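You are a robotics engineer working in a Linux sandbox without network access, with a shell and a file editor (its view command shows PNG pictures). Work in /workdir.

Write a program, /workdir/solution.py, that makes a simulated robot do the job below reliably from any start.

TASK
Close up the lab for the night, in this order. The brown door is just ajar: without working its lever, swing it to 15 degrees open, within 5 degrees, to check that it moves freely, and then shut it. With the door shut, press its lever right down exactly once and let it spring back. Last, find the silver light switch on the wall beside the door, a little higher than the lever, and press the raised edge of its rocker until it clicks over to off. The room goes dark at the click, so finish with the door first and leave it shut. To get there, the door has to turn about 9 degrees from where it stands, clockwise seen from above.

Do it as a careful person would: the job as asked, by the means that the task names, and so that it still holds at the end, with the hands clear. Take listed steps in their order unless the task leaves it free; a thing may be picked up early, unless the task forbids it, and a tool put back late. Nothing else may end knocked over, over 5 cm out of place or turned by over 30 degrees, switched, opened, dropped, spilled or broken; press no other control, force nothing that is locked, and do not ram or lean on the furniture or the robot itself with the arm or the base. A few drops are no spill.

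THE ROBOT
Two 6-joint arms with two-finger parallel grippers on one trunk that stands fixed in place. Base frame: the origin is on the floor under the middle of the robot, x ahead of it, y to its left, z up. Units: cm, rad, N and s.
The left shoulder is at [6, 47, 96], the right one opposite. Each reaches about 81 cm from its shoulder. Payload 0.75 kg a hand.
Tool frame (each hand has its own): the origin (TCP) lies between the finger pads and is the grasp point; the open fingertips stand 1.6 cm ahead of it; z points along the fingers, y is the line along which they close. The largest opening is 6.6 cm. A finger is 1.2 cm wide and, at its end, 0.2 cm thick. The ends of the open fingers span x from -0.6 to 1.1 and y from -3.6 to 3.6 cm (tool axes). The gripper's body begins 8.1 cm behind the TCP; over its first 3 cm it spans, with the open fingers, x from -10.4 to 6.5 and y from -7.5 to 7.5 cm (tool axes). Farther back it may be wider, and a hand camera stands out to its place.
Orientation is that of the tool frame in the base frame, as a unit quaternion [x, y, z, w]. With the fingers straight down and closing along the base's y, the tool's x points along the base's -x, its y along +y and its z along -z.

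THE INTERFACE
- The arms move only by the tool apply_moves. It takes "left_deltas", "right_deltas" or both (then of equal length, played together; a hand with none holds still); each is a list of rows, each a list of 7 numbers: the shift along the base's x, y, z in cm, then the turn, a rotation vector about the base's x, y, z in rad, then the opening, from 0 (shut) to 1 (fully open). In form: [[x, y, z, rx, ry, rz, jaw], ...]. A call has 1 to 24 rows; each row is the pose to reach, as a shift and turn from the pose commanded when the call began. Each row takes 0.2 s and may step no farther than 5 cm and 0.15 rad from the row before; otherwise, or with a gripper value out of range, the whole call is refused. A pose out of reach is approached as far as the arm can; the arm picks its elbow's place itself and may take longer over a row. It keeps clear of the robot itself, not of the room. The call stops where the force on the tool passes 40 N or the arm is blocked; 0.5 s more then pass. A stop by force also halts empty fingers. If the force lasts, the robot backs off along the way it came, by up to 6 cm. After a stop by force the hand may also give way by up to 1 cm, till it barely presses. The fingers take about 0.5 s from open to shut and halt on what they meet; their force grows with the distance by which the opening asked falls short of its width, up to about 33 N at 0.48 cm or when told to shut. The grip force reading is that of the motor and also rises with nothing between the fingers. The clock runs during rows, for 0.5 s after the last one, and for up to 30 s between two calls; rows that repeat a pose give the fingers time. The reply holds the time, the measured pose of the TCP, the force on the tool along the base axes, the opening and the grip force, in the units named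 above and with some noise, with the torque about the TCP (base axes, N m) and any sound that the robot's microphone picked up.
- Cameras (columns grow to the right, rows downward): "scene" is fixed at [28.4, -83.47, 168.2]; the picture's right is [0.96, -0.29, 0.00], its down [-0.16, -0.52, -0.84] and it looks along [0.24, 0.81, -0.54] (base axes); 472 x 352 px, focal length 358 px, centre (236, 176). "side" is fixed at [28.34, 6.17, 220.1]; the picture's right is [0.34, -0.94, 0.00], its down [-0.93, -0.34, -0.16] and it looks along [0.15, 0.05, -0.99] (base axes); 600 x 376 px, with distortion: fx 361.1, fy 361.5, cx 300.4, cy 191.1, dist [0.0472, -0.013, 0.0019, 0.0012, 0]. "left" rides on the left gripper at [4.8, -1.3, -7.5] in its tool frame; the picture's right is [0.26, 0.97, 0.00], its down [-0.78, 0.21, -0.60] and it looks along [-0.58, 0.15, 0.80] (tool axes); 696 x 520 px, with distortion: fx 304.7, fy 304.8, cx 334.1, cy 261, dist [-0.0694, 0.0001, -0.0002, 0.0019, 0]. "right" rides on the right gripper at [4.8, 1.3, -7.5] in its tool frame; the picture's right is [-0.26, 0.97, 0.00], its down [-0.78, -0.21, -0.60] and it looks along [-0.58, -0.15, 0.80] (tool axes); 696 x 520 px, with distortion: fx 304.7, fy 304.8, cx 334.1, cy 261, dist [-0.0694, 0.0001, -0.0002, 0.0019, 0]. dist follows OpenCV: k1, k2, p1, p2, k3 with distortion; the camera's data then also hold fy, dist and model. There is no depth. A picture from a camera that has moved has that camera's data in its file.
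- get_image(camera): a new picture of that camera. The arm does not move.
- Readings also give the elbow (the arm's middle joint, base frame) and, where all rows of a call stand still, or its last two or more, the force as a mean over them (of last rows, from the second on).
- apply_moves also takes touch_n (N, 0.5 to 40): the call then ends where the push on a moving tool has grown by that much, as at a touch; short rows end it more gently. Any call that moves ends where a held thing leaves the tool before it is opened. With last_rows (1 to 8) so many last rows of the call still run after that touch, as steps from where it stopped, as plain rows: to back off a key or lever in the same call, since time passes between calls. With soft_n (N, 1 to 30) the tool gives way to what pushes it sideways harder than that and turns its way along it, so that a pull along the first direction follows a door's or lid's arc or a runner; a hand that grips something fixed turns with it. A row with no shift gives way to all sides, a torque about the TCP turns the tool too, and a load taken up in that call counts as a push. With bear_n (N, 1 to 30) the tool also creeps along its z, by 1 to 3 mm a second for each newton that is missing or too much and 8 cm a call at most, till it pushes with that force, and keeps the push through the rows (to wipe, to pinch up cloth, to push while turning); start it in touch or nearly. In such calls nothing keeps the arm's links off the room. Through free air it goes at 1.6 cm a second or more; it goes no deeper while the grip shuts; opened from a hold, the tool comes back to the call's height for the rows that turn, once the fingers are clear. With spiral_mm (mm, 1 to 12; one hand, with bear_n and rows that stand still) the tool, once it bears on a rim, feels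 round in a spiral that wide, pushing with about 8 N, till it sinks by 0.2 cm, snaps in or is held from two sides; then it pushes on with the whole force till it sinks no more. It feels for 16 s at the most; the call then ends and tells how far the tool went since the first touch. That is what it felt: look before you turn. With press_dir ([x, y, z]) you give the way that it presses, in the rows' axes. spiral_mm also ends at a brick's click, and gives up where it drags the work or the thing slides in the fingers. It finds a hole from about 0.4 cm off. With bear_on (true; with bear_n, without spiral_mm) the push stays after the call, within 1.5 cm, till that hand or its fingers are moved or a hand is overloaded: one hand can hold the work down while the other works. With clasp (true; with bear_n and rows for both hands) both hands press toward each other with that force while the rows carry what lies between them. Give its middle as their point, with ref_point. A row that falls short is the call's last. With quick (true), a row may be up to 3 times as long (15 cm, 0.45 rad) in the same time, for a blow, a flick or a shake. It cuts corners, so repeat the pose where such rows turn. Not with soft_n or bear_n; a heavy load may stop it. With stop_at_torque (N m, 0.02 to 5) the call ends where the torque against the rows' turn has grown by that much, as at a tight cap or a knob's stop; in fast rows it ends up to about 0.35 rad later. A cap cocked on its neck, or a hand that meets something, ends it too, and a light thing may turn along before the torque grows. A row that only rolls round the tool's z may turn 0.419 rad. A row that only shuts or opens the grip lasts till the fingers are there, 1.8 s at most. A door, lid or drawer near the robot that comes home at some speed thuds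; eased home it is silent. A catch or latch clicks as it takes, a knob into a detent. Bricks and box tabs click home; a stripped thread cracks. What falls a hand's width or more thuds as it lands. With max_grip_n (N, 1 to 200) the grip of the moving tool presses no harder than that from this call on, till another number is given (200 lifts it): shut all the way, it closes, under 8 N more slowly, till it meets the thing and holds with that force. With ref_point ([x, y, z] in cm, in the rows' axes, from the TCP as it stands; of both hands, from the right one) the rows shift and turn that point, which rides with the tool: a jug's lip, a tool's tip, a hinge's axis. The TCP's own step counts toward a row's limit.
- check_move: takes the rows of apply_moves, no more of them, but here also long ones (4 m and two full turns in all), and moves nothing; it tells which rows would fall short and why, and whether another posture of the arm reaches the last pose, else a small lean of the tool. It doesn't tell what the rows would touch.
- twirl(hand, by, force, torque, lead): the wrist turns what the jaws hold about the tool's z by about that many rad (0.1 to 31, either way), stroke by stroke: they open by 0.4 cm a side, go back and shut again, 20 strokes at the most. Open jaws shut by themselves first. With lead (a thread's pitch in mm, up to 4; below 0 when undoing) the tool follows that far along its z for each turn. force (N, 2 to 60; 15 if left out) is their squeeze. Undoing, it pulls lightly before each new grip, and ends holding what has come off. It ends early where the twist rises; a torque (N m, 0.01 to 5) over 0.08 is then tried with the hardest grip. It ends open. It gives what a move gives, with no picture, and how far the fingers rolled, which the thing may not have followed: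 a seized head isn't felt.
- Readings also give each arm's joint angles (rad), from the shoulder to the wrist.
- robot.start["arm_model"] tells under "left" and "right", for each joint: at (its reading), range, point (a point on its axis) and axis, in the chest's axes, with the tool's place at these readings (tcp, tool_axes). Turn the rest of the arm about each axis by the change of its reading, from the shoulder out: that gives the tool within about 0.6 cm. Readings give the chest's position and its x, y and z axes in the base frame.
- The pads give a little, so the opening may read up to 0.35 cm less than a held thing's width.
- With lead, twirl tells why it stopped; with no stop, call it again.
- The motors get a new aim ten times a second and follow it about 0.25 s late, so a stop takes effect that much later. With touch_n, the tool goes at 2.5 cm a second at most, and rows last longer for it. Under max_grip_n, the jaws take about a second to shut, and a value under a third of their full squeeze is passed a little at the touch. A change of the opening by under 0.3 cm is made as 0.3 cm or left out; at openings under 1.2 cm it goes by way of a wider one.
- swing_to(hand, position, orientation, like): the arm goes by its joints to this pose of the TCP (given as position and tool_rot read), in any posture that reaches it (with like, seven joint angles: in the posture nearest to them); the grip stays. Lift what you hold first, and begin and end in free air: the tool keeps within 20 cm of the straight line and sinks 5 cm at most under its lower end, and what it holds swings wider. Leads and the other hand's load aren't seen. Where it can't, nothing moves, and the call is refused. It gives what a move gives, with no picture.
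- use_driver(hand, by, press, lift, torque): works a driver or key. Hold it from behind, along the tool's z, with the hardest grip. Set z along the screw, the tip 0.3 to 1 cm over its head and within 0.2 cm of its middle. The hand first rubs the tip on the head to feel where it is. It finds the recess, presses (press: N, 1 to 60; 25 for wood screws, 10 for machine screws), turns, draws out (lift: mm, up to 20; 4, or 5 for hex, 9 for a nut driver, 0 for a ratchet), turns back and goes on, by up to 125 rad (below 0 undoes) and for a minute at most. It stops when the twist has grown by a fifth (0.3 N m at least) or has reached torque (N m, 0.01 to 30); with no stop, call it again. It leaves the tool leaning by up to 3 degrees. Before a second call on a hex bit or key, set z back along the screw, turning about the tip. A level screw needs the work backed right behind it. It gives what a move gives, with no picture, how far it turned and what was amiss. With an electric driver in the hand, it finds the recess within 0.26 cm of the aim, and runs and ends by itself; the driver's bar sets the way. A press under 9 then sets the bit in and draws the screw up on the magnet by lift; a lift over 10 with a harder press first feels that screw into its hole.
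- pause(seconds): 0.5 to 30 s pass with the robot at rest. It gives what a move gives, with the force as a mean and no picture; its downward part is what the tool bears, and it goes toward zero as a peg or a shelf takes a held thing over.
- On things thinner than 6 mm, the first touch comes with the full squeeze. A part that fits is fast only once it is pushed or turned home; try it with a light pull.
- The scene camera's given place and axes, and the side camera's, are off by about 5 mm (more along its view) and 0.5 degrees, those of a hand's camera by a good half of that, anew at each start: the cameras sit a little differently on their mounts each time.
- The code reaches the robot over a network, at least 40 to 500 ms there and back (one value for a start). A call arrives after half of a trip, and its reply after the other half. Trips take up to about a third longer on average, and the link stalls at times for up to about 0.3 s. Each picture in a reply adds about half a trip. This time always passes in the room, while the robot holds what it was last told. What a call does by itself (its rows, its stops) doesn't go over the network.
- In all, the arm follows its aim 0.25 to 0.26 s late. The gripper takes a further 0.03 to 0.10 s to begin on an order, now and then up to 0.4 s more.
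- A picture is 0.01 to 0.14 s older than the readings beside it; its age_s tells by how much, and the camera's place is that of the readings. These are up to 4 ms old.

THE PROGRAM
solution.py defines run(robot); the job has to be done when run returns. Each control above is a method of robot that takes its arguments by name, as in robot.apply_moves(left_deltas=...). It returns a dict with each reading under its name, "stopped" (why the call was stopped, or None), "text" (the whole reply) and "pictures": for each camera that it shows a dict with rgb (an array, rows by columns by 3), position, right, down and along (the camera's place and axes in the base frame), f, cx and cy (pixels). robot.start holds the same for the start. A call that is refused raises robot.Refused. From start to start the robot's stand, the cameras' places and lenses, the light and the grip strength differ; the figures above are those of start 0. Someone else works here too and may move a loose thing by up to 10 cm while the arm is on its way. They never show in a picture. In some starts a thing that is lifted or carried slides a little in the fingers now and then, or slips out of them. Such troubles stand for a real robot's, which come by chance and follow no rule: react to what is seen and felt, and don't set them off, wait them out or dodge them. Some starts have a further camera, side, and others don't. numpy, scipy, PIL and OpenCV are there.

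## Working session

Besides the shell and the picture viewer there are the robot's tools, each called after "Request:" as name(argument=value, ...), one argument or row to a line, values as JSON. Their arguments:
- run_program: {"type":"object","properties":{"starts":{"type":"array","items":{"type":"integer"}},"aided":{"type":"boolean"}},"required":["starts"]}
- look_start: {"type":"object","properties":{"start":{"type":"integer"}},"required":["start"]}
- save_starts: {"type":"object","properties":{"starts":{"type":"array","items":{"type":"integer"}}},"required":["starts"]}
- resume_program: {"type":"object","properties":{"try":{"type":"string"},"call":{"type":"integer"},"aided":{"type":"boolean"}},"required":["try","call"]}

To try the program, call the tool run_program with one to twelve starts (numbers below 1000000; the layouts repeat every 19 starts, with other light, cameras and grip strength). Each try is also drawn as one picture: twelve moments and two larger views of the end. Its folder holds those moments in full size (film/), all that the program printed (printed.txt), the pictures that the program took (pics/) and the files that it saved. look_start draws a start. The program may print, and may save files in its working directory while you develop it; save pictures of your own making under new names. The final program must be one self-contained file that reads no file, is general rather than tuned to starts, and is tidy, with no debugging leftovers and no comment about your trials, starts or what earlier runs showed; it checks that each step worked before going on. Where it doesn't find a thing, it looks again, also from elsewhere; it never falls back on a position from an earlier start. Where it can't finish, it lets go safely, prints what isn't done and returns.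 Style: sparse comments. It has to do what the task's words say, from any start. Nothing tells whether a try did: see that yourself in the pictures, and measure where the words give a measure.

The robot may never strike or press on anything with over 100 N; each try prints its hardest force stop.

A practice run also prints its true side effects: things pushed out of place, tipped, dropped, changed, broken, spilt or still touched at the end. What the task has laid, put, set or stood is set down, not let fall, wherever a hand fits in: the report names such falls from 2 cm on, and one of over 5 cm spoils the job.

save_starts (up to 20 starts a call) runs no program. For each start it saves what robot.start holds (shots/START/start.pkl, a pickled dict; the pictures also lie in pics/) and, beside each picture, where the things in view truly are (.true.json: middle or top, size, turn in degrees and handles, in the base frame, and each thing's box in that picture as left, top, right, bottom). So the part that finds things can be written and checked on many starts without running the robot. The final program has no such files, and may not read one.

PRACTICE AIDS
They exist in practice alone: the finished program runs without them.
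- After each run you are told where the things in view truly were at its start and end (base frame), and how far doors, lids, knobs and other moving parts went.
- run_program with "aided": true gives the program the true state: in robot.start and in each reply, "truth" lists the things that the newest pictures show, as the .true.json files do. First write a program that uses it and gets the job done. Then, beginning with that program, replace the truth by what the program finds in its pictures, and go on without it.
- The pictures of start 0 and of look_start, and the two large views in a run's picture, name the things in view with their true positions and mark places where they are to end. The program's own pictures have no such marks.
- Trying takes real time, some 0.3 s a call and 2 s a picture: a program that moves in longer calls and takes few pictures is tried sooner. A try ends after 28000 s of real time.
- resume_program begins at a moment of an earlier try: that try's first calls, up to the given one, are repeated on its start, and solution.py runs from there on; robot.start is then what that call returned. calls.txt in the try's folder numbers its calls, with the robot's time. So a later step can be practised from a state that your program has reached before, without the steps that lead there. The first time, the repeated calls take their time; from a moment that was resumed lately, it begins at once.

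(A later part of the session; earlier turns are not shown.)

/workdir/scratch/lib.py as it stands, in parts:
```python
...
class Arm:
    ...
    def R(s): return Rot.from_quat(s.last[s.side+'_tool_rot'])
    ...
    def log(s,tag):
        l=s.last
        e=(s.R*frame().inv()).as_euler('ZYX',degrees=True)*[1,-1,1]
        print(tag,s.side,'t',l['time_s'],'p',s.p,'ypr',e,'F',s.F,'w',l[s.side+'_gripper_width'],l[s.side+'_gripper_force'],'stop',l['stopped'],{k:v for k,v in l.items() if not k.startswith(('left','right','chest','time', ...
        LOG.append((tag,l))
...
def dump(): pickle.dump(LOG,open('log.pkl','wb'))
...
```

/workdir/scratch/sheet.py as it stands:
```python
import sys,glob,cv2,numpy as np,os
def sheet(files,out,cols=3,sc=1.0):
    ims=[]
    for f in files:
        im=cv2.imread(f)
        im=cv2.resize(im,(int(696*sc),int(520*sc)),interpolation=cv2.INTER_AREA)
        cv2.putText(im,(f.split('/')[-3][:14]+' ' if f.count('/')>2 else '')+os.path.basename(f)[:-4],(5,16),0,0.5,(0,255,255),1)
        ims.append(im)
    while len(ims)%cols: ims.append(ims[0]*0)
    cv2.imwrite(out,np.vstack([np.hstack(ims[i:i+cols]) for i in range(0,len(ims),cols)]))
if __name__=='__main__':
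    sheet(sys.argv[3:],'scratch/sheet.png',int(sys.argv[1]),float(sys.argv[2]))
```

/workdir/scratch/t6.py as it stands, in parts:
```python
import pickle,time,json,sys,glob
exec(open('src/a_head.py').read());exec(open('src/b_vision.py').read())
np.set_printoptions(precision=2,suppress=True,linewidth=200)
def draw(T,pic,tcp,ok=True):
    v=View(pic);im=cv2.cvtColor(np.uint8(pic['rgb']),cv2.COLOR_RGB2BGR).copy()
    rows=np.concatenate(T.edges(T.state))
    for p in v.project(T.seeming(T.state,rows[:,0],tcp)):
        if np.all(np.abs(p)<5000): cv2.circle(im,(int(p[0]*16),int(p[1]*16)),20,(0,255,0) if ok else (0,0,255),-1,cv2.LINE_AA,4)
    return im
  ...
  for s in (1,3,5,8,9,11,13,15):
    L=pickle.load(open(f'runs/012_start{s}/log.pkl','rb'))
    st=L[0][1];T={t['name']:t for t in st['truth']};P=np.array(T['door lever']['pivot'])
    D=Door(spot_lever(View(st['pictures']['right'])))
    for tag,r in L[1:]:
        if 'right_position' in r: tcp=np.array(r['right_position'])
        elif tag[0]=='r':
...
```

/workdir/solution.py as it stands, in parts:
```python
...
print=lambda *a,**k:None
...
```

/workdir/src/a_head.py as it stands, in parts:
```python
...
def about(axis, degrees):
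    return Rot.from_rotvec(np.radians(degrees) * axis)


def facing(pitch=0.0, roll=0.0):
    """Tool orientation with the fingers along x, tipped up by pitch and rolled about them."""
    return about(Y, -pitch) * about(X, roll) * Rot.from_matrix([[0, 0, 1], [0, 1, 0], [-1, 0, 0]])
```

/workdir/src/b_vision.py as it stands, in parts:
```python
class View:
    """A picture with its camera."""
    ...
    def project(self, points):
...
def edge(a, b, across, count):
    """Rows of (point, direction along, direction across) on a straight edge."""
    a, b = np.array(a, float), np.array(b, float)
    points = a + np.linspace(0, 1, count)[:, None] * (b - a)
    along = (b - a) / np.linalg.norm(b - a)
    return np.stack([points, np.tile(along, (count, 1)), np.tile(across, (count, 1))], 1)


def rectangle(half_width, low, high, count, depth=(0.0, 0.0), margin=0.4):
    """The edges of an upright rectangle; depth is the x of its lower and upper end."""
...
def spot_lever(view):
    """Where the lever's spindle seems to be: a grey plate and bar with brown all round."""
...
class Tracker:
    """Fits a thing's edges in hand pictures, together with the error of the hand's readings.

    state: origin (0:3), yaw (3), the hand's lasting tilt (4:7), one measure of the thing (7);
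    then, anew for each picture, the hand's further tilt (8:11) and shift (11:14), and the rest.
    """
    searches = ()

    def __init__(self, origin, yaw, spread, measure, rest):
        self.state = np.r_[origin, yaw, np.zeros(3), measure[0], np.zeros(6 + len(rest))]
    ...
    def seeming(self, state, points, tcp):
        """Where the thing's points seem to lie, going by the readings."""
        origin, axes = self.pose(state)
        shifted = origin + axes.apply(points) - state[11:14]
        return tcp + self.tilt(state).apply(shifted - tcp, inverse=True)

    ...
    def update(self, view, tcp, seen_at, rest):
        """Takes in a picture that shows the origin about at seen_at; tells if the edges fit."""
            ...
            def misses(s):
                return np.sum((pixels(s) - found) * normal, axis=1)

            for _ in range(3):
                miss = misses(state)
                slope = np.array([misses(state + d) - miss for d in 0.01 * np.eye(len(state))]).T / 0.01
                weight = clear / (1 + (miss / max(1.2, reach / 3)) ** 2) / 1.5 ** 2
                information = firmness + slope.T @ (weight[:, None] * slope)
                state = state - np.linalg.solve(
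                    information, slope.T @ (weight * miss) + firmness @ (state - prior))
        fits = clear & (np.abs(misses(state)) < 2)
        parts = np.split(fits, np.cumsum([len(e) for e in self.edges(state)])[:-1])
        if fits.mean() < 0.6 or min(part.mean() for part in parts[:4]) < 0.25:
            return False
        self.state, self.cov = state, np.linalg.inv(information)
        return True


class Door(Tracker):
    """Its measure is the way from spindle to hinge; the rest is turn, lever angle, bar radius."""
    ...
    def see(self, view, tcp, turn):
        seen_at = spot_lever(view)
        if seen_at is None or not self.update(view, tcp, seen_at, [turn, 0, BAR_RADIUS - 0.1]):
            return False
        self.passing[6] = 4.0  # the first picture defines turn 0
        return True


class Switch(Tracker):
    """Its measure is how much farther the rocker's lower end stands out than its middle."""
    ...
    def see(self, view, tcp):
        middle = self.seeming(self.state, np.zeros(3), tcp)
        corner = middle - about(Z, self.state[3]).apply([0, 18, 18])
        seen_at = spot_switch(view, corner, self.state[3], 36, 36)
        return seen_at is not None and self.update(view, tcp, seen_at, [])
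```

View /workdir/scratch/sheet.png

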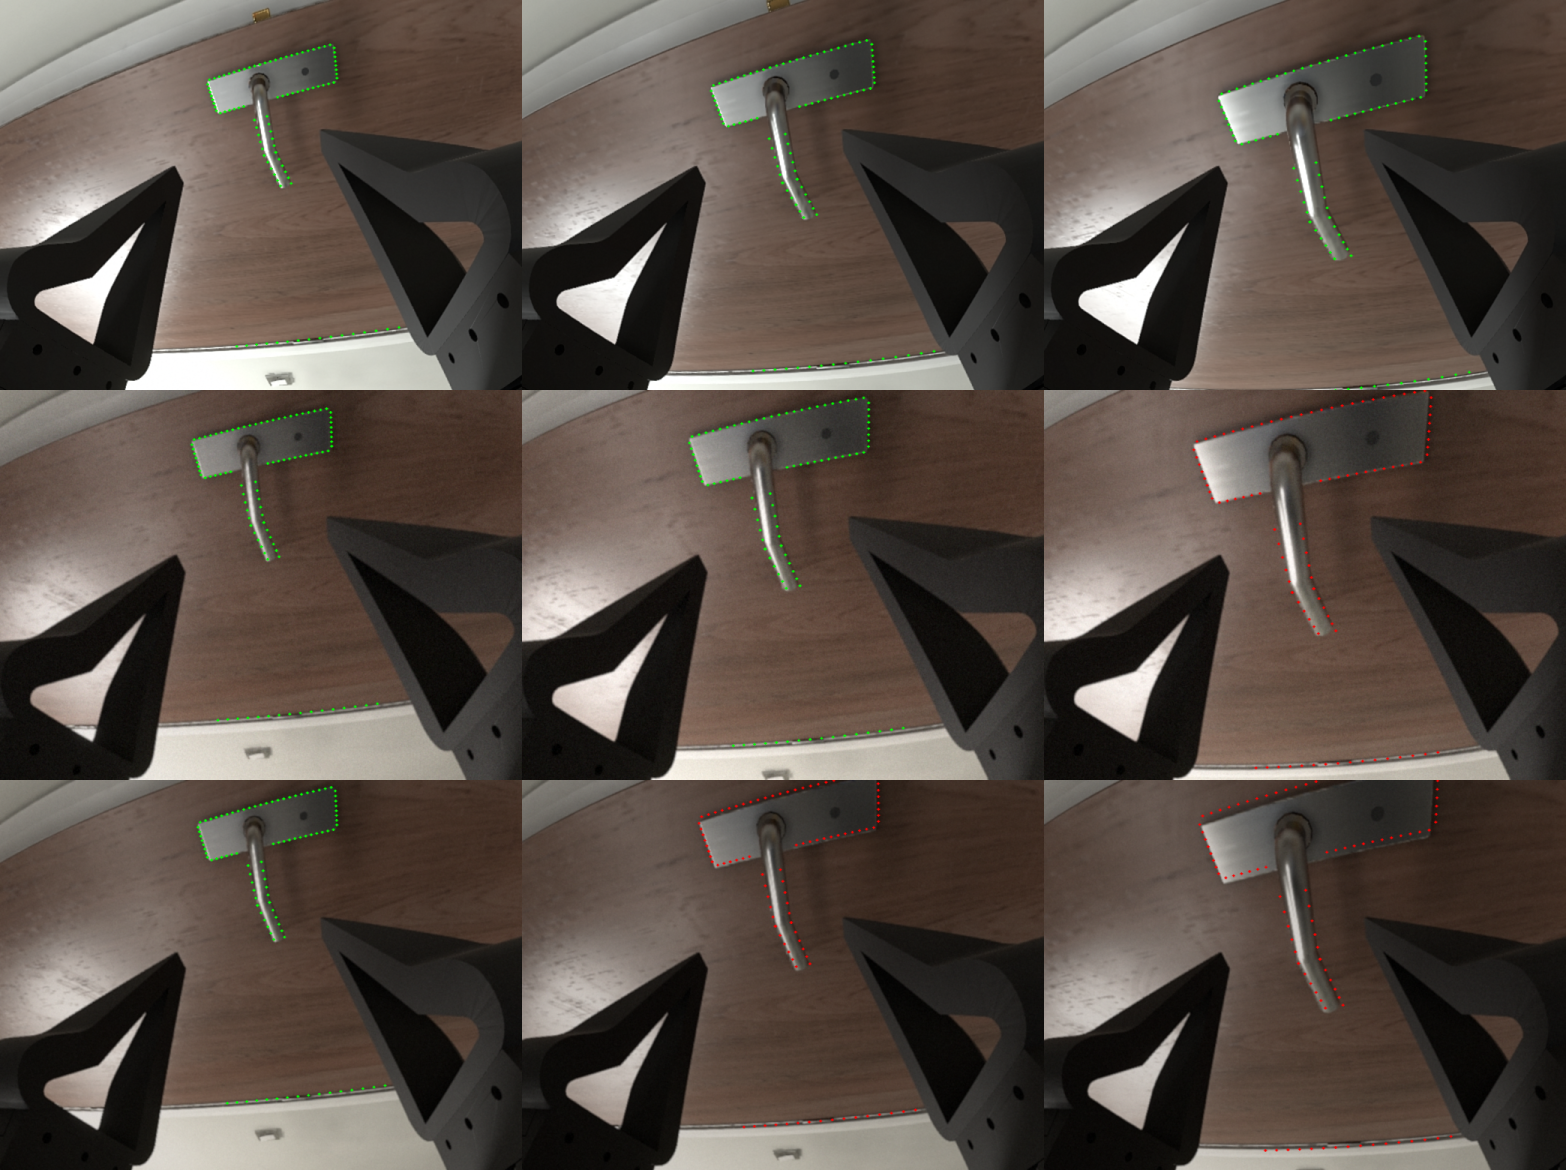

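```bash
cd /workdir && cat > scratch/t7.py <<'E'
import pickle,time,json,sys,glob
exec(open('src/a_head.py').read());exec(open('src/b_vision.py').read().replace("        fits = clear & (np.abs(misses(state)) < 2)\n","        fits = clear & (np.abs(misses(state)) < 2)\n        self.dbg=(found,normal,fits,state)\n"))
np.set_printoptions(precision=2,suppress=True,linewidth=200)
data=[]
for si,s in enumerate((1,3,5,8,9,11,13,15)):
    L=pickle.load(open(f'runs/012_start{s}/log.pkl','rb'))
    st=L[0][1];T={t['name']:t for t in st['truth']};P=np.array(T['door lever']['pivot'])
    if si==0: print(T)
    D=Door(spot_lever(View(st['pictures']['right'])))
    for tag,r in L[1:]:
        if 'right_position' in r: tcp=np.array(r['right_position']);R=Rot.from_quat(r['right_tool_rot'])
        elif tag[0]=='r':
            pic=r['pictures']['right'];v=View(pic)
            D.dbg=None
            seen=spot_lever(v) if tag=='r1' else D.seeming(D.state,np.zeros(3),tcp)
            D.update(v,tcp,seen,[0,0,0.65])
            v.log=v.grey=v.brown=None
            print(s,tag,tcp-P,D.dbg[2].mean(), (R*facing(0,-90).inv()).as_rotvec(degrees=True))
            data.append((si,tag,{k:pic[k] for k in pic if k!='rgb'},tcp,R.as_quat(),P,D.dbg))
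pickle.dump(data,open('scratch/doordata.pkl','wb'))
E
python scratch/t7.py
```

```text
{'door': {'name': 'door', 'centre': [73.1, -25.0, 99.9], 'handles': [[62.3, -51.3, 97.8]], 'moves': 'turns', 'axis': [0.0, 0.0, -1.0], 'pivot': [74.8, 14.2, 100.0], 'now': 6.0, 'shut_open': [0.0, 100.0]}, 'door lever': {'name': 'door lever', 'centre': [70.1, -53.7, 102.1], 'handles': [[62.6, -49.9, 102.2]], 'moves': 'turns', 'axis': [-0.99, 0.1, 0.0], 'pivot': [67.7, -57.4, 102.0], 'now': -0.0, 'shut_open': [0.0, 40.0]}, 'light switch rocker': {'name': 'light switch rocker', 'centre': [73.4, 40.0, 119.3], 'handles': [[73.4, 40.0, 117.3]], 'moves': 'turns', 'axis': [0.0, -1.0, 0.0], 'pivot': [73.5, 40.0, 119.3], 'now': 7.0, 'shut_open': [-7.0, 7.0]}}
1 r1 [-21.7    3.34  -0.14] 0.8979591836734694 [-0.    0.34 -5.73]
1 r2 [-15.16   3.4   -0.42] 0.8571428571428571 [ 0.06  0.4  -6.13]
1 r3 [-9.77  3.06 -0.11] 0.8469387755102041 [-0.    0.23 -6.19]
3 r1 [-21.72   3.26  -0.07] 0.8877551020408163 [ 0.06  0.29 -5.79]
3 r2 [-15.16   3.62  -0.5 ] 0.8367346938775511 [-0.17  0.63 -6.13]
3 r3 [-9.75  3.01 -0.17] 0.7142857142857143 [-0.   -0.11 -6.31]
5 r1 [-21.7    3.3   -0.09] 0.9183673469387755 [ 0.29  0.4  -5.91]
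5 r2 [-15.21   3.42  -0.31] 0.826530612244898 [-0.17  0.63 -5.91]
5 r3 [-9.68  3.11 -0.26] 0.7142857142857143 [-0.   -0.23 -6.19]
8 r1 [-21.7    3.27  -0.05] 0.9081632653061225 [ 0.23  0.34 -6.19]
8 r2 [-15.33   3.47  -0.54] 0.8571428571428571 [ 0.06  0.52 -5.79]
8 r3 [-9.61  3.16 -0.06] 0.7857142857142857 [-0.23  0.11 -5.73]
9 r1 [-21.71   3.32  -0.1 ] 0.9081632653061225 [-0.11  0.23 -5.96]
9 r2 [-15.38   3.65  -0.32] 0.8673469387755102 [-0.    0.69 -6.07]
9 r3 [-9.6   2.99 -0.23] 0.7653061224489796 [-0.    0.11 -5.96]
11 r1 [-21.72   3.36  -0.04] 0.8979591836734694 [ 0.06  0.29 -6.02]
11 r2 [-15.2    3.44  -0.52] 0.8877551020408163 [-0.06  0.75 -6.13]
11 r3 [-9.66  3.21 -0.11] 0.7857142857142857 [ 0.11 -0.23 -6.08]
13 r1 [-21.68   3.35  -0.08] 0.8673469387755102 [ 0.11  0.46 -5.73]
13 r2 [-15.17   3.39  -0.42] 0.8367346938775511 [-0.11  0.57 -6.3 ]
13 r3 [-9.66  3.24 -0.19] 0.6938775510204082 [-0.06 -0.06 -5.79]
15 r1 [-21.68   3.41  -0.06] 0.9081632653061225 [ 0.29  0.17 -5.68]
15 r2 [-15.25   3.4   -0.46] 0.8673469387755102 [-0.34  0.8  -6.3 ]
15 r3 [-9.69  3.22 -0.22] 0.7959183673469388 [-0.23  0.   -5.84]
```

```bash
cd /workdir && cat > scratch/t8.py <<'E'
import pickle,time,json,sys,glob
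exec(open('src/a_head.py').read());exec(open('src/b_vision.py').read())
np.set_printoptions(precision=2,suppress=True,linewidth=200)
data=pickle.load(open('scratch/doordata.pkl','rb'))
names='wl wr bot top face b0x b0z b1x b1z b2x b2z rad hx hy'.split()
g0=np.array([2,2,-9.4,5.45,0,-5.95,0.05,-5.95,0.1,-5.2,-0.75,0.65,0.3,72.])
gs=np.array([1,1,1,1,1,1,1,.2,1,1,1,1,1,3])
def edges(g):
    wl,wr,bot,top,face,b0x,b0z,b1x,b1z,b2x,b2z,rad,hx,hy=g
    parts=rectangle(2,bot,top,(24,8),(face,face))
    keep=np.abs(rectangle(2,-9.4,5.45,(24,8))[1][:,0,2])>1.8
    parts[0][:,0,1]=-wl;parts[1][:,0,1]=wr
    parts[1]=parts[1][keep]
    B=np.array([[b0x,2.5,b0z],[b1x,6.5,b1z],[b2x,11.2,b2z]])
    for a,b in zip(B,B[1:]):
        for s in(-1,1): parts.append(edge(a+s*rad*Z,b+s*rad*Z,s*Z,6))
    parts.append(edge([hx,hy,-22],[hx,hy,22],-Y,16))
    return parts
views=[View(dict(d[2],rgb=np.zeros((4,4,3)))) for d in data]
def res(x,detail=False):
    g=x[:14];S=x[14:14+8*12].reshape(8,12);Pp=x[14+96:].reshape(-1,6)
    E=edges(g);pts=np.concatenate(E)[:,0];out=[(g-g0)/gs,(S/np.r_[[3]*3,[.7]*3,[.3]*3,[.3]*3]).ravel(),(Pp/np.r_[[.4]*3,[.1]*3]).ravel()];M=[]
    for (si,tag,pic,tcp,q,P,(found,normal,fits,_)),v,pp in zip(data,views,Pp):
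        w=P+about(Z,-6).apply(pts)
        tilt=Rot.from_rotvec(np.radians(S[si,:3]+pp[:3]))
        a=tcp+tilt.apply(w-S[si,3:6]-pp[3:]-tcp,inverse=True)
        a=v.place+Rot.from_rotvec(np.radians(S[si,6:9])).apply(a-v.place-S[si,9:])
        m=np.sum((v.project(a)-found)*normal,1);M.append(np.where(fits,m,np.nan));out.append(m[fits]/0.7)
    if detail: return np.array(M),[len(e) for e in E]
    return np.concatenate(out)
x0=np.r_[g0,np.zeros(96+6*len(data))]
s=least_squares(res,x0,loss='soft_l1',max_nfev=15)
print({n:round(v,2) for n,v in zip(names,s.x)})
print(s.x[14:110].reshape(8,12));print(s.x[110:].reshape(8,3,6).mean(0));print(s.x[110:].reshape(8,3,6).std(0))
M,n=res(s.x,True)
for p in np.split(M,np.cumsum(n)[:-1],axis=1): print(np.nanmean(p,0),np.nanstd(p).round(2))
E
python scratch/t8.py 2>&1 | grep -v -i warn
```

```text
{'wl': np.float64(2.07), 'wr': np.float64(2.15), 'bot': np.float64(-9.51), 'top': np.float64(5.65), 'face': np.float64(0.03), 'b0x': np.float64(-5.87), 'b0z': np.float64(-0.06), 'b1x': np.float64(-5.72), 'b1z': np.float64(0.01), 'b2x': np.float64(-5.12), 'b2z': np.float64(-0.66), 'rad': np.float64(0.69), 'hx': np.float64(0.03), 'hy': np.float64(72.07)}
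[[ 0.11 -0.22 -0.72 -0.21 -0.52  0.2  -0.13  0.25  0.77 -0.21 -0.52  0.2 ]
 [-0.78 -0.22  0.73  0.13  0.29 -0.05  0.79  0.2  -0.75  0.12  0.28 -0.05]
 [-0.62 -0.34  1.02 -0.16  0.48  0.25  0.6   0.36 -1.09 -0.16  0.47  0.24]
 [ 0.73  0.32 -1.07  0.07 -0.59 -0.22 -0.73 -0.35  1.15  0.06 -0.58 -0.22]
 [ 0.86  0.35 -0.1   0.27  0.24 -0.25 -0.83 -0.39  0.08  0.26  0.23 -0.24]
 [ 0.71  0.22  0.18 -0.25 -0.08 -0.07 -0.7  -0.21 -0.18 -0.24 -0.08 -0.07]
 [ 0.66  0.04  0.5  -0.22  0.37  0.16 -0.65 -0.01 -0.56 -0.22  0.36  0.16]
 [-0.76 -0.24 -0.96  0.15 -0.67  0.03  0.73  0.25  1.05  0.14 -0.66  0.03]]
[[ 0.03 -0.02 -0.01 -0.01 -0.    0.06]
 [ 0.05  0.   -0.04  0.    0.    0.  ]
 [ 0.03  0.01  0.   -0.01 -0.05 -0.05]]
[[0.19 0.09 0.28 0.1  0.13 0.09]
 [0.22 0.08 0.28 0.06 0.1  0.05]
 [0.26 0.09 0.19 0.11 0.15 0.06]]
[-0.27 -0.35 -1.01 -0.42 -0.64 -0.47 -0.48 -0.68 -0.65 -0.5  -0.67 -0.41 -0.58 -0.58 -0.44 -0.38 -0.29 -0.3  -0.39 -0.19  0.07  0.49  0.18  0.54] 2.56
[0.59 0.78 0.43 0.55 0.62 0.87 0.61 0.45 0.26 0.26 0.42 0.3  0.1  0.16 0.19 0.16 0.17 0.25] 2.25
[-0.16 -0.47 -0.49 -0.35 -0.44 -0.41 -0.34 -0.68] 1.39
[0.18 0.01 0.09 0.11 0.02 0.15 0.07 0.16] 1.64
[ 0.   -0.12  0.34  0.42  0.96 -0.62] 1.29
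[ 0.75  2.17  0.8   0.29 -0.11  1.09] 1.14
[ 0.25  0.11 -0.04 -0.47 -0.39 -1.08] 1.54
[ 0.38 -0.37 -0.49 -0.81 -1.15 -0.77] 1.33
[ 1.33  0.96  0.54  0.23 -0.02 -0.47 -0.53  1.22  0.77  0.33 -0.83 -1.05 -1.19 -1.25 -0.96 -0.89] 1.33
```

```bash
cd /workdir && sed -i "s/s=least_squares(res,x0,loss='soft_l1',max_nfev=15)/s=least_squares(res,x0,method='lm',max_nfev=2500)/; s/round(v,2) for/round(float(v),2) for/" scratch/t8.py && time python scratch/t8.py 2>&1 | grep -v -i warn
```

```text
{'wl': 1.9, 'wr': 2.32, 'bot': -9.43, 'top': 5.79, 'face': 0.32, 'b0x': -5.78, 'b0z': 0.0, 'b1x': -6.02, 'b1z': 0.02, 'b2x': -5.74, 'b2z': -0.76, 'rad': 0.67, 'hx': 0.28, 'hy': 71.78}
[[ 0.63 -1.7  -1.88 -0.29 -0.8   0.19 -0.01  0.02  0.03 -0.05 -0.15  0.04]
 [-3.37 -0.12  1.62  0.43  0.82 -0.01  0.04 -0.   -0.03  0.08  0.14  0.01]
 [-1.71 -2.04  2.52 -0.14  1.12  0.28  0.02  0.03 -0.05 -0.02  0.21  0.06]
 [ 2.95  0.42 -2.9   0.27 -1.1  -0.46 -0.03 -0.02  0.06  0.06 -0.2  -0.07]
 [ 3.42  0.56 -0.14  0.94  0.47 -0.36 -0.03 -0.02  0.    0.17  0.08 -0.07]
 [ 2.13 -0.05  0.34 -0.26 -0.03 -0.15 -0.02 -0.   -0.01 -0.05 -0.01 -0.03]
 [ 3.58 -1.46  1.29 -0.15  0.77  0.11 -0.03  0.02 -0.03 -0.03  0.14  0.01]
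 [-4.25 -0.18 -3.13  0.12 -0.99  0.28  0.03  0.01  0.06  0.03 -0.18  0.04]]
[[-0.03 -0.09  0.03 -0.    0.01 -0.03]
 [ 0.   -0.02 -0.   -0.01  0.   -0.  ]
 [ 0.03  0.1  -0.04  0.01 -0.01  0.04]]
[[0.15 0.1  0.08 0.04 0.04 0.03]
 [0.06 0.08 0.02 0.02 0.02 0.03]
 [0.15 0.14 0.05 0.04 0.04 0.03]]
[ 0.25  0.1  -0.12  0.11  0.1   0.03  0.17 -0.03 -0.13 -0.05 -0.28 -0.03 -0.16 -0.29 -0.16 -0.15 -0.09 -0.09 -0.27 -0.11  0.01  0.32  0.14  0.27] 0.6
[ 0.09 -0.02 -0.11 -0.03 -0.05  0.34  0.11 -0.05 -0.21 -0.21 -0.01 -0.06 -0.17 -0.09 -0.04 -0.06 -0.03  0.08] 0.49
[ 0.08 -0.01 -0.08  0.12  0.07 -0.03  0.07 -0.02] 0.49
[ 0.14 -0.05  0.02  0.02 -0.08  0.03 -0.06  0.02] 0.31
[-0.14 -0.62 -0.03  0.35  1.01 -0.5 ] 0.82
[-0.41  0.96  0.75  0.11 -0.37  0.96] 0.85
[ 0.01 -0.01 -0.03 -0.34 -0.23  0.29] 0.52
[ 0.47 -0.19 -0.34 -0.62 -0.59  0.26] 0.54
[ 0.1  -0.01 -0.08 -0.25 -0.36 -0.53 -0.46  1.41  1.11  0.79 -0.45 -0.58 -0.67 -0.65 -0.15 -0.54] 0.75
real	0m3.922s
user	0m4.090s
sys	0m0.081s
```

```bash
cd /workdir && python scratch/sheet.py 4 0.62 $(for s in 1 3 8 15; do for n in 011 013 015 017; do echo runs/012_start$s/pics/${n}_left.png; done; done)
```

```text
[ WARN:0@0.197] global loadsave.cpp:275 findDecoder imread_('runs/012_start15/pics/015_left.png'): can't open/read file: check file path/integrity
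Traceback (most recent call last):
  File "/workdir/scratch/sheet.py", line 12, in <module>
    sheet(sys.argv[3:],'scratch/sheet.png',int(sys.argv[1]),float(sys.argv[2]))
    ~~~~~^^^^^^^^^^^^^^^^^^^^^^^^^^^^^^^^^^^^^^^^^^^^^^^^^^^^^^^^^^^^^^^^^^^^^^
  File "/workdir/scratch/sheet.py", line 6, in sheet
    im=cv2.resize(im,(int(696*sc),int(520*sc)),interpolation=cv2.INTER_AREA)
cv2.error: OpenCV(4.12.0) /io/opencv/modules/imgproc/src/resize.cpp:4208: error: (-215:Assertion failed) !ssize.empty() in function 'resize'
```

View /workdir/scratch/sheet.png

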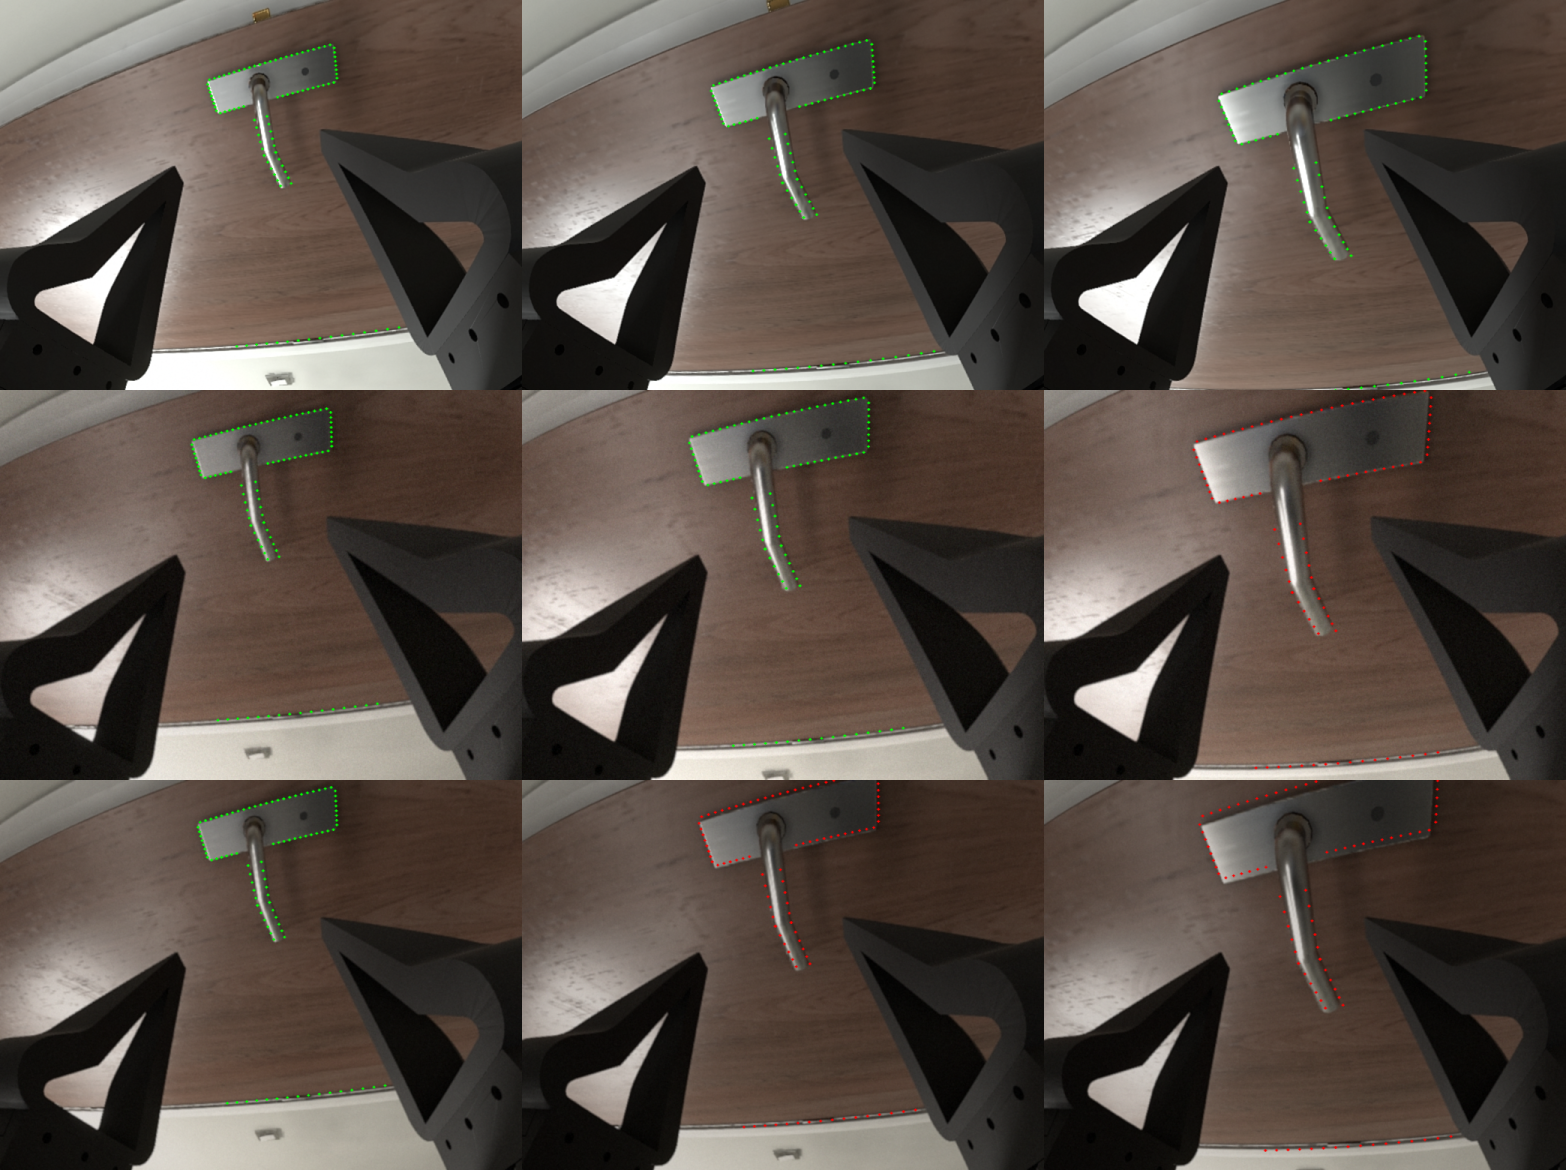

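```bash
cd /workdir && cat > scratch/t9.py <<'E'
import pickle,time,json,sys,glob
sys.path.insert(0,'scratch')
from t6 import *
ims=[]
for s in (1,3,5,8,9,11,13,15):
    L=pickle.load(open(f'runs/012_start{s}/log.pkl','rb'))
    st=L[0][1];T={t['name']:t for t in st['truth']};P=np.array(T['light switch rocker']['pivot'])
    S=Switch(P+[1,1.5,-1],0)
    for tag,r in L[1:]:
        if 'left_position' in r: tcp=np.array(r['left_position'])
        elif tag[0]=='l':
            t=time.time();pic=r['pictures']['left']
            ok=S.see(View(pic),tcp)
            x=S.state
            print(s,tag,ok,'o',x[:3]-P,'yaw %.1f'%(x[3]),'tilt',x[4:7],x[8:11],'sh',x[11:14],'lean %.2f'%x[7],'%.1fs'%(time.time()-t))
            im=draw(S,pic,tcp,ok)
            c=View(pic).project(S.seeming(x,np.zeros(3),tcp));h=int(2000/(np.linalg.norm(pic['position']-P)))
            ims.append(cv2.resize(cv2.getRectSubPix(im,(2*h,2*h),tuple(map(float,c))),(400,400),interpolation=cv2.INTER_CUBIC))
k=int(sys.argv[1]) if len(sys.argv)>1 else 0
ims=ims[k:k+12]
cv2.imwrite('scratch/sheet.png',np.vstack([np.hstack(ims[i:i+4]) for i in range(0,12,4)]))
E
python scratch/t9.py
```

```text
1 l1 True o [1.1  0.9  0.64] yaw 0.8 tilt [-1.47  0.43 -0.48] [-0.03  0.01 -0.01] sh [-0.    0.   -0.01] lean -0.53 0.1s
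1 l2 True o [0.99 0.72 0.57] yaw 0.6 tilt [-1.39  0.5  -0.86] [ 0.03  0.05 -0.  ] sh [0.11 0.01 0.05] lean -0.60 0.1s
1 l3 True o [0.88 0.65 0.54] yaw 0.5 tilt [-1.38  0.55 -1.03] [-0.01  0.12 -0.02] sh [0.22 0.02 0.08] lean -0.64 0.1s
1 l4 False o [0.88 0.65 0.54] yaw 0.5 tilt [-1.38  0.55 -1.03] [-0.01  0.12 -0.02] sh [0.22 0.02 0.08] lean -0.64 0.1s
3 l1 True o [1.45 2.33 0.55] yaw 1.0 tilt [ 2.74  0.98 -1.33] [ 0.06  0.02 -0.03] sh [-0.01 -0.   -0.01] lean -0.47 0.1s
3 l2 True o [1.29 2.03 0.64] yaw 0.4 tilt [ 2.93  0.7  -1.82] [0.09 0.03 0.06] sh [0.1  0.03 0.03] lean -0.57 0.1s
3 l3 True o [1.23 1.9  0.68] yaw 0.2 tilt [ 3.08  0.6  -2.1 ] [0.15 0.04 0.01] sh [0.12 0.03 0.02] lean -0.62 0.1s
3 l4 False o [1.23 1.9  0.68] yaw 0.2 tilt [ 3.08  0.6  -2.1 ] [0.15 0.04 0.01] sh [0.12 0.03 0.02] lean -0.62 0.1s
5 l1 True o [1.66 1.37 0.38] yaw 0.5 tilt [ 0.64 -0.14 -0.43] [ 0.01 -0.   -0.01] sh [-0.01  0.   -0.01] lean -0.50 0.1s
5 l2 True o [1.57 0.92 0.42] yaw 0.1 tilt [ 0.96 -0.27 -1.22] [0.13 0.03 0.06] sh [0.08 0.03 0.03] lean -0.58 0.1s
5 l3 True o [1.46 0.88 0.4 ] yaw -0.1 tilt [ 1.03 -0.3  -1.3 ] [0.11 0.05 0.02] sh [0.17 0.01 0.06] lean -0.60 0.1s
5 l4 False o [1.46 0.88 0.4 ] yaw -0.1 tilt [ 1.03 -0.3  -1.3 ] [0.11 0.05 0.02] sh [0.17 0.01 0.06] lean -0.60 0.1s
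8 l1 True o [ 1.89 -0.21  0.03] yaw 0.8 tilt [-0.67  0.12 -0.09] [-0.01  0.   -0.  ] sh [-0.01  0.01 -0.  ] lean -0.50 0.1s
8 l2 True o [ 1.73 -0.19  0.1 ] yaw 0.7 tilt [-0.72 -0.13 -0.05] [-0.02  0.01  0.01] sh [ 0.1  -0.    0.04] lean -0.59 0.1s
8 l3 True o [ 1.62 -0.22  0.11] yaw 0.7 tilt [-0.73 -0.16 -0.12] [-0.02  0.11  0.01] sh [0.18 0.01 0.03] lean -0.62 0.1s
8 l4 False o [ 1.62 -0.22  0.11] yaw 0.7 tilt [-0.73 -0.16 -0.12] [-0.02  0.11  0.01] sh [0.18 0.01 0.03] lean -0.62 0.1s
9 l1 True o [ 1.37  1.15 -0.42] yaw 0.6 tilt [ 0.29  0.57 -0.41] [ 0.01  0.01 -0.01] sh [-0.01  0.   -0.  ] lean -0.48 0.1s
9 l2 True o [ 1.17  0.71 -0.26] yaw 0.1 tilt [ 0.52  0.15 -1.21] [0.08 0.02 0.04] sh [0.12 0.03 0.03] lean -0.59 0.1s
9 l3 True o [ 1.08  0.68 -0.29] yaw -0.2 tilt [ 0.49  0.23 -1.26] [0.03 0.15 0.07] sh [0.16 0.01 0.04] lean -0.62 0.1s
9 l4 False o [ 1.08  0.68 -0.29] yaw -0.2 tilt [ 0.49  0.23 -1.26] [0.03 0.15 0.07] sh [0.16 0.01 0.04] lean -0.62 0.1s
11 l1 True o [ 1.12 -0.61  0.01] yaw -0.2 tilt [-1.83  0.39  1.09] [-0.04  0.01  0.02] sh [-0.    0.01 -0.  ] lean -0.50 0.1s
11 l2 True o [ 0.93 -0.55  0.02] yaw 0.0 tilt [-1.97  0.23  1.14] [-0.1   0.02 -0.05] sh [ 0.13 -0.01  0.06] lean -0.59 0.1s
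11 l3 True o [ 0.84 -0.51 -0.03] yaw 0.3 tilt [-2.    0.34  1.21] [-0.1   0.14 -0.09] sh [ 0.19 -0.01  0.07] lean -0.61 0.1s
11 l4 False o [ 0.84 -0.51 -0.03] yaw 0.3 tilt [-2.    0.34  1.21] [-0.1   0.14 -0.09] sh [ 0.19 -0.01  0.07] lean -0.61 0.1s
13 l1 True o [ 1.66 -1.45  0.26] yaw -0.6 tilt [-0.77  1.06  1.81] [-0.02  0.02  0.04] sh [-0.01  0.01 -0.  ] lean -0.44 0.1s
13 l2 True o [ 1.42 -1.24  0.4 ] yaw -0.0 tilt [-0.95  0.48  2.09] [-0.1  -0.07 -0.09] sh [ 0.13 -0.03  0.07] lean -0.56 0.1s
13 l3 True o [ 1.26 -1.2   0.39] yaw 0.3 tilt [-1.04  0.38  2.16] [-0.18  0.05 -0.08] sh [ 0.24 -0.01  0.08] lean -0.60 0.1s
13 l4 True o [ 1.15 -1.25  0.19] yaw 1.2 tilt [-0.87  0.57  1.94] [-0.13 -0.01 -0.57] sh [0.32 0.03 0.39] lean -0.56 0.1s
15 l1 True o [ 0.89 -3.9  -4.89] yaw 4.4 tilt [-0.99  4.69 -1.97] [-0.02  0.11 -0.04] sh [0.   0.02 0.02] lean -1.27 0.1s
15 l2 False o [ 0.89 -3.9  -4.89] yaw 4.4 tilt [-0.99  4.69 -1.97] [-0.02  0.11 -0.04] sh [0.   0.02 0.02] lean -1.27 0.1s
15 l3 False o [ 0.89 -3.9  -4.89] yaw 4.4 tilt [-0.99  4.69 -1.97] [-0.02  0.11 -0.04] sh [0.   0.02 0.02] lean -1.27 0.1s
15 l4 False o [ 0.89 -3.9  -4.89] yaw 4.4 tilt [-0.99  4.69 -1.97] [-0.02  0.11 -0.04] sh [0.   0.02 0.02] lean -1.27 0.1s
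```

View /workdir/scratch/sheet.png

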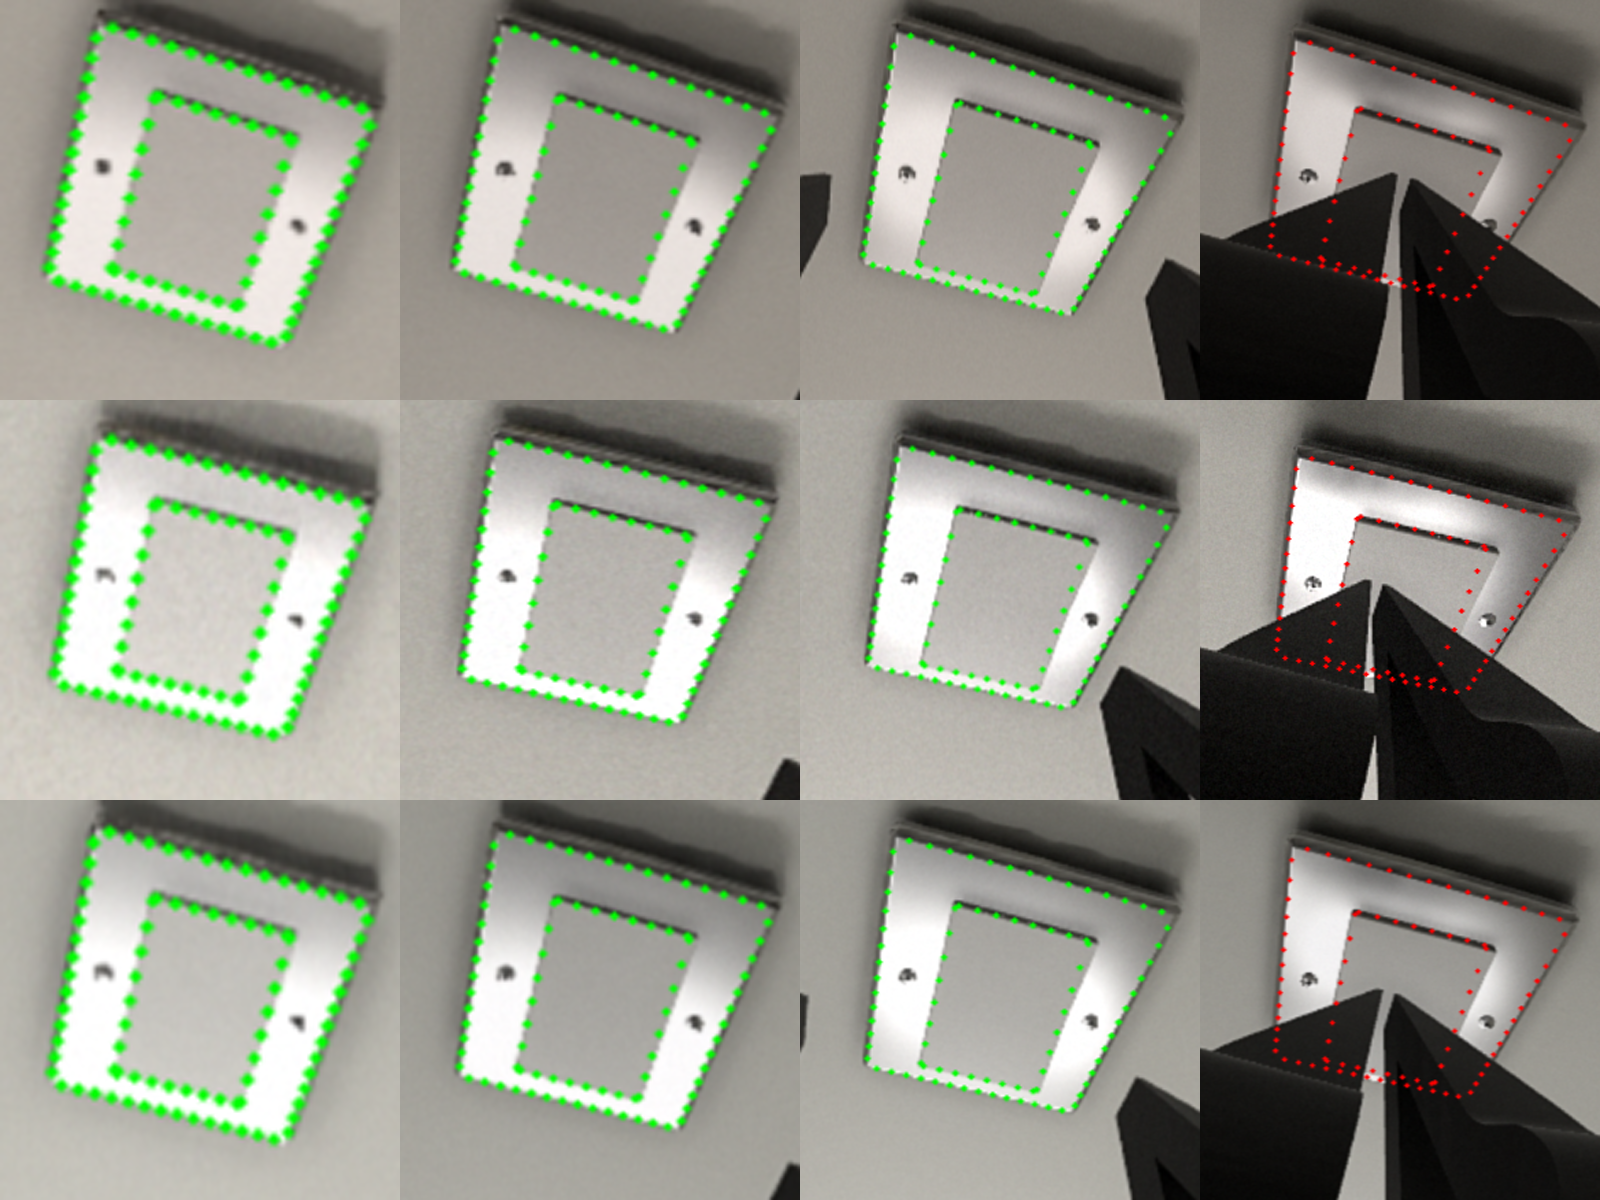

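```bash
cd /workdir && cat > scratch/t10.py <<'E'
import pickle,time,json,sys,glob
exec(open('src/a_head.py').read());exec(open('src/b_vision.py').read().replace("        fits = clear & (np.abs(misses(state)) < 2)\n","        fits = clear & (np.abs(misses(state)) < 2)\n        self.dbg=(found,normal,fits,state)\n"))
np.set_printoptions(precision=2,suppress=True,linewidth=200)
names='pw ph face rw zl zh xl xh'.split()
g=np.array([4.05,4.05,0,2.05,-2.45,2.45,-0.5,-0.1])
def edges(g):
    pw,ph,face,rw,zl,zh,xl,xh=g
    return rectangle(pw,-ph,ph,(14,14),(face,face))+rectangle(rw,zl,zh,(8,8),(xl,xh),0.2)
starts=(1,3,5,8,9,11,13)
for it in range(3):
  Switch.edges=lambda s,st:edges(g)
  data=[]
  for si,s in enumerate(starts):
    L=pickle.load(open(f'runs/012_start{s}/log.pkl','rb'))
    st=L[0][1];T={t['name']:t for t in st['truth']};P=np.array(T['light switch rocker']['pivot'])
    S=Switch(P,0)
    for tag,r in L[1:]:
        if 'left_position' in r: tcp=np.array(r['left_position'])
        elif tag in('l1','l2','l3'):
            v=View(r['pictures']['left']);ok=S.see(v,tcp)
            data.append((si,v,tcp,P,S.dbg))
  g0=g.copy();n=len(starts)
  def res(x,detail=False):
    g=x[:8];S=x[8:8+n*12].reshape(n,12);Pp=x[8+n*12:].reshape(-1,6)
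    E=edges(g);pts=np.concatenate(E)[:,0];out=[(g-g0)/1,[(g[4]+g[5]-(g[6]-g[7])*0)/0.3],(S/np.r_[[3]*3,[.7]*3,[.3]*3,[.3]*3]).ravel(),(Pp/np.r_[[.3]*3,[.07]*3]).ravel()];M=[]
    for (si,v,tcp,P,(found,normal,fits,_)),pp in zip(data,Pp):
        w=P+pts
        tilt=Rot.from_rotvec(np.radians(S[si,:3]+pp[:3]))
        a=tcp+tilt.apply(w-S[si,3:6]-pp[3:]-tcp,inverse=True)
        a=v.place+Rot.from_rotvec(np.radians(S[si,6:9])).apply(a-v.place-S[si,9:])
        m=np.sum((v.project(a)-found)*normal,1);M.append(np.where(fits,m,np.nan));out.append(m[fits]/0.7)
    if detail: return np.array(M),[len(e) for e in E]
    return np.concatenate(out)
  s=least_squares(res,np.r_[g,np.zeros(n*12+6*len(data))],method='lm',max_nfev=2500)
  g=s.x[:8];print({n:round(float(v),2) for n,v in zip(names,g)})
print(s.x[8:8+n*12].reshape(n,12)[:,:6]);print(s.x[8+n*12:].reshape(n,3,6).mean(0))
M,k=res(s.x,True)
for p in np.split(M,np.cumsum(k)[:-1],axis=1): print(np.nanmean(p,0),np.nanstd(p).round(2),np.isfinite(p).mean().round(2))
E
python scratch/t10.py 2>&1 | grep -vi warn; ls runs/012_start15/pics; python scratch/sheet.py 2 1 $(ls runs/012_start15/pics/01*left.png)
```

```text
  for p in np.split(M,np.cumsum(k)[:-1],axis=1): print(np.nanmean(p,0),np.nanstd(p).round(2),np.isfinite(p).mean().round(2))
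{'pw': 4.05, 'ph': 4.09, 'face': 0.47, 'rw': 2.17, 'zl': -2.12, 'zh': 2.07, 'xl': -0.44, 'xh': -0.09}
{'pw': 4.0, 'ph': 4.15, 'face': 0.35, 'rw': 2.13, 'zl': -2.38, 'zh': 1.87, 'xl': -0.4, 'xh': -0.51}
{'pw': 3.93, 'ph': 4.08, 'face': 0.06, 'rw': 2.12, 'zl': -2.27, 'zh': 2.02, 'xl': -0.46, 'xh': -0.6}
[[-1.51  1.55 -1.02  0.31 -0.45  0.42]
 [ 2.93  0.42 -2.19 -0.04 -1.48  0.39]
 [ 0.87  1.3  -1.14 -0.2  -0.7   0.79]
 [-0.91  0.76 -0.09 -0.26  0.22  0.76]
 [ 0.1   3.08 -0.44  0.09 -0.65  1.69]
 [-2.15  1.14  1.34  0.35  0.46  0.81]
 [-1.07  0.87  2.   -0.05  1.07  0.58]]
[[ 0.04 -0.13 -0.13  0.   -0.01 -0.07]
 [ 0.02 -0.05 -0.01  0.05 -0.    0.04]
 [-0.06  0.2   0.13 -0.06  0.    0.04]]
[-0.47 -0.4  -0.32 -0.26 -0.15 -0.14 -0.06 -0.05  0.03  0.11 -0.07  0.13  0.34  0.38] 0.5 0.92
[-0.71 -0.22 -0.24 -0.16 -0.14 -0.06 -0.02  0.08  0.07  0.11  0.05  0.14  0.1   0.16] 0.42 0.94
[ 0.04  0.07 -0.02  0.13  0.09 -0.02  0.01  0.14  0.19  0.13  0.18  0.31  0.26  0.19] 0.66 0.88
[ 0.03  0.19  0.03  0.14  0.16 -0.    0.14 -0.   -0.06  0.05 -0.    0.14  0.04  0.05] 0.68 0.91
[-0.23 -0.27 -0.04  0.08  0.02  0.2   0.09  0.15] 0.38 1.0
[-0.26 -0.17 -0.12 -0.02  0.23  0.14 -0.09 -0.25] 0.43 0.99
[ 0.42 -0.45 -0.6  -0.46 -0.51 -0.56 -0.42  0.15] 1.15 0.24
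[ 0.59   nan   nan   nan   nan -0.     nan -1.  ] 0.97 0.04
000_left.json
000_left.png
000_right.json
000_right.png
000_scene.json
000_scene.png
000_side.json
000_side.png
002_right.json
002_right.png
005_right.json
005_right.png
007_right.json
007_right.png
011_left.json
011_left.png
013_left.json
013_left.png
016_left.json
016_left.png
018_left.json
018_left.png
```

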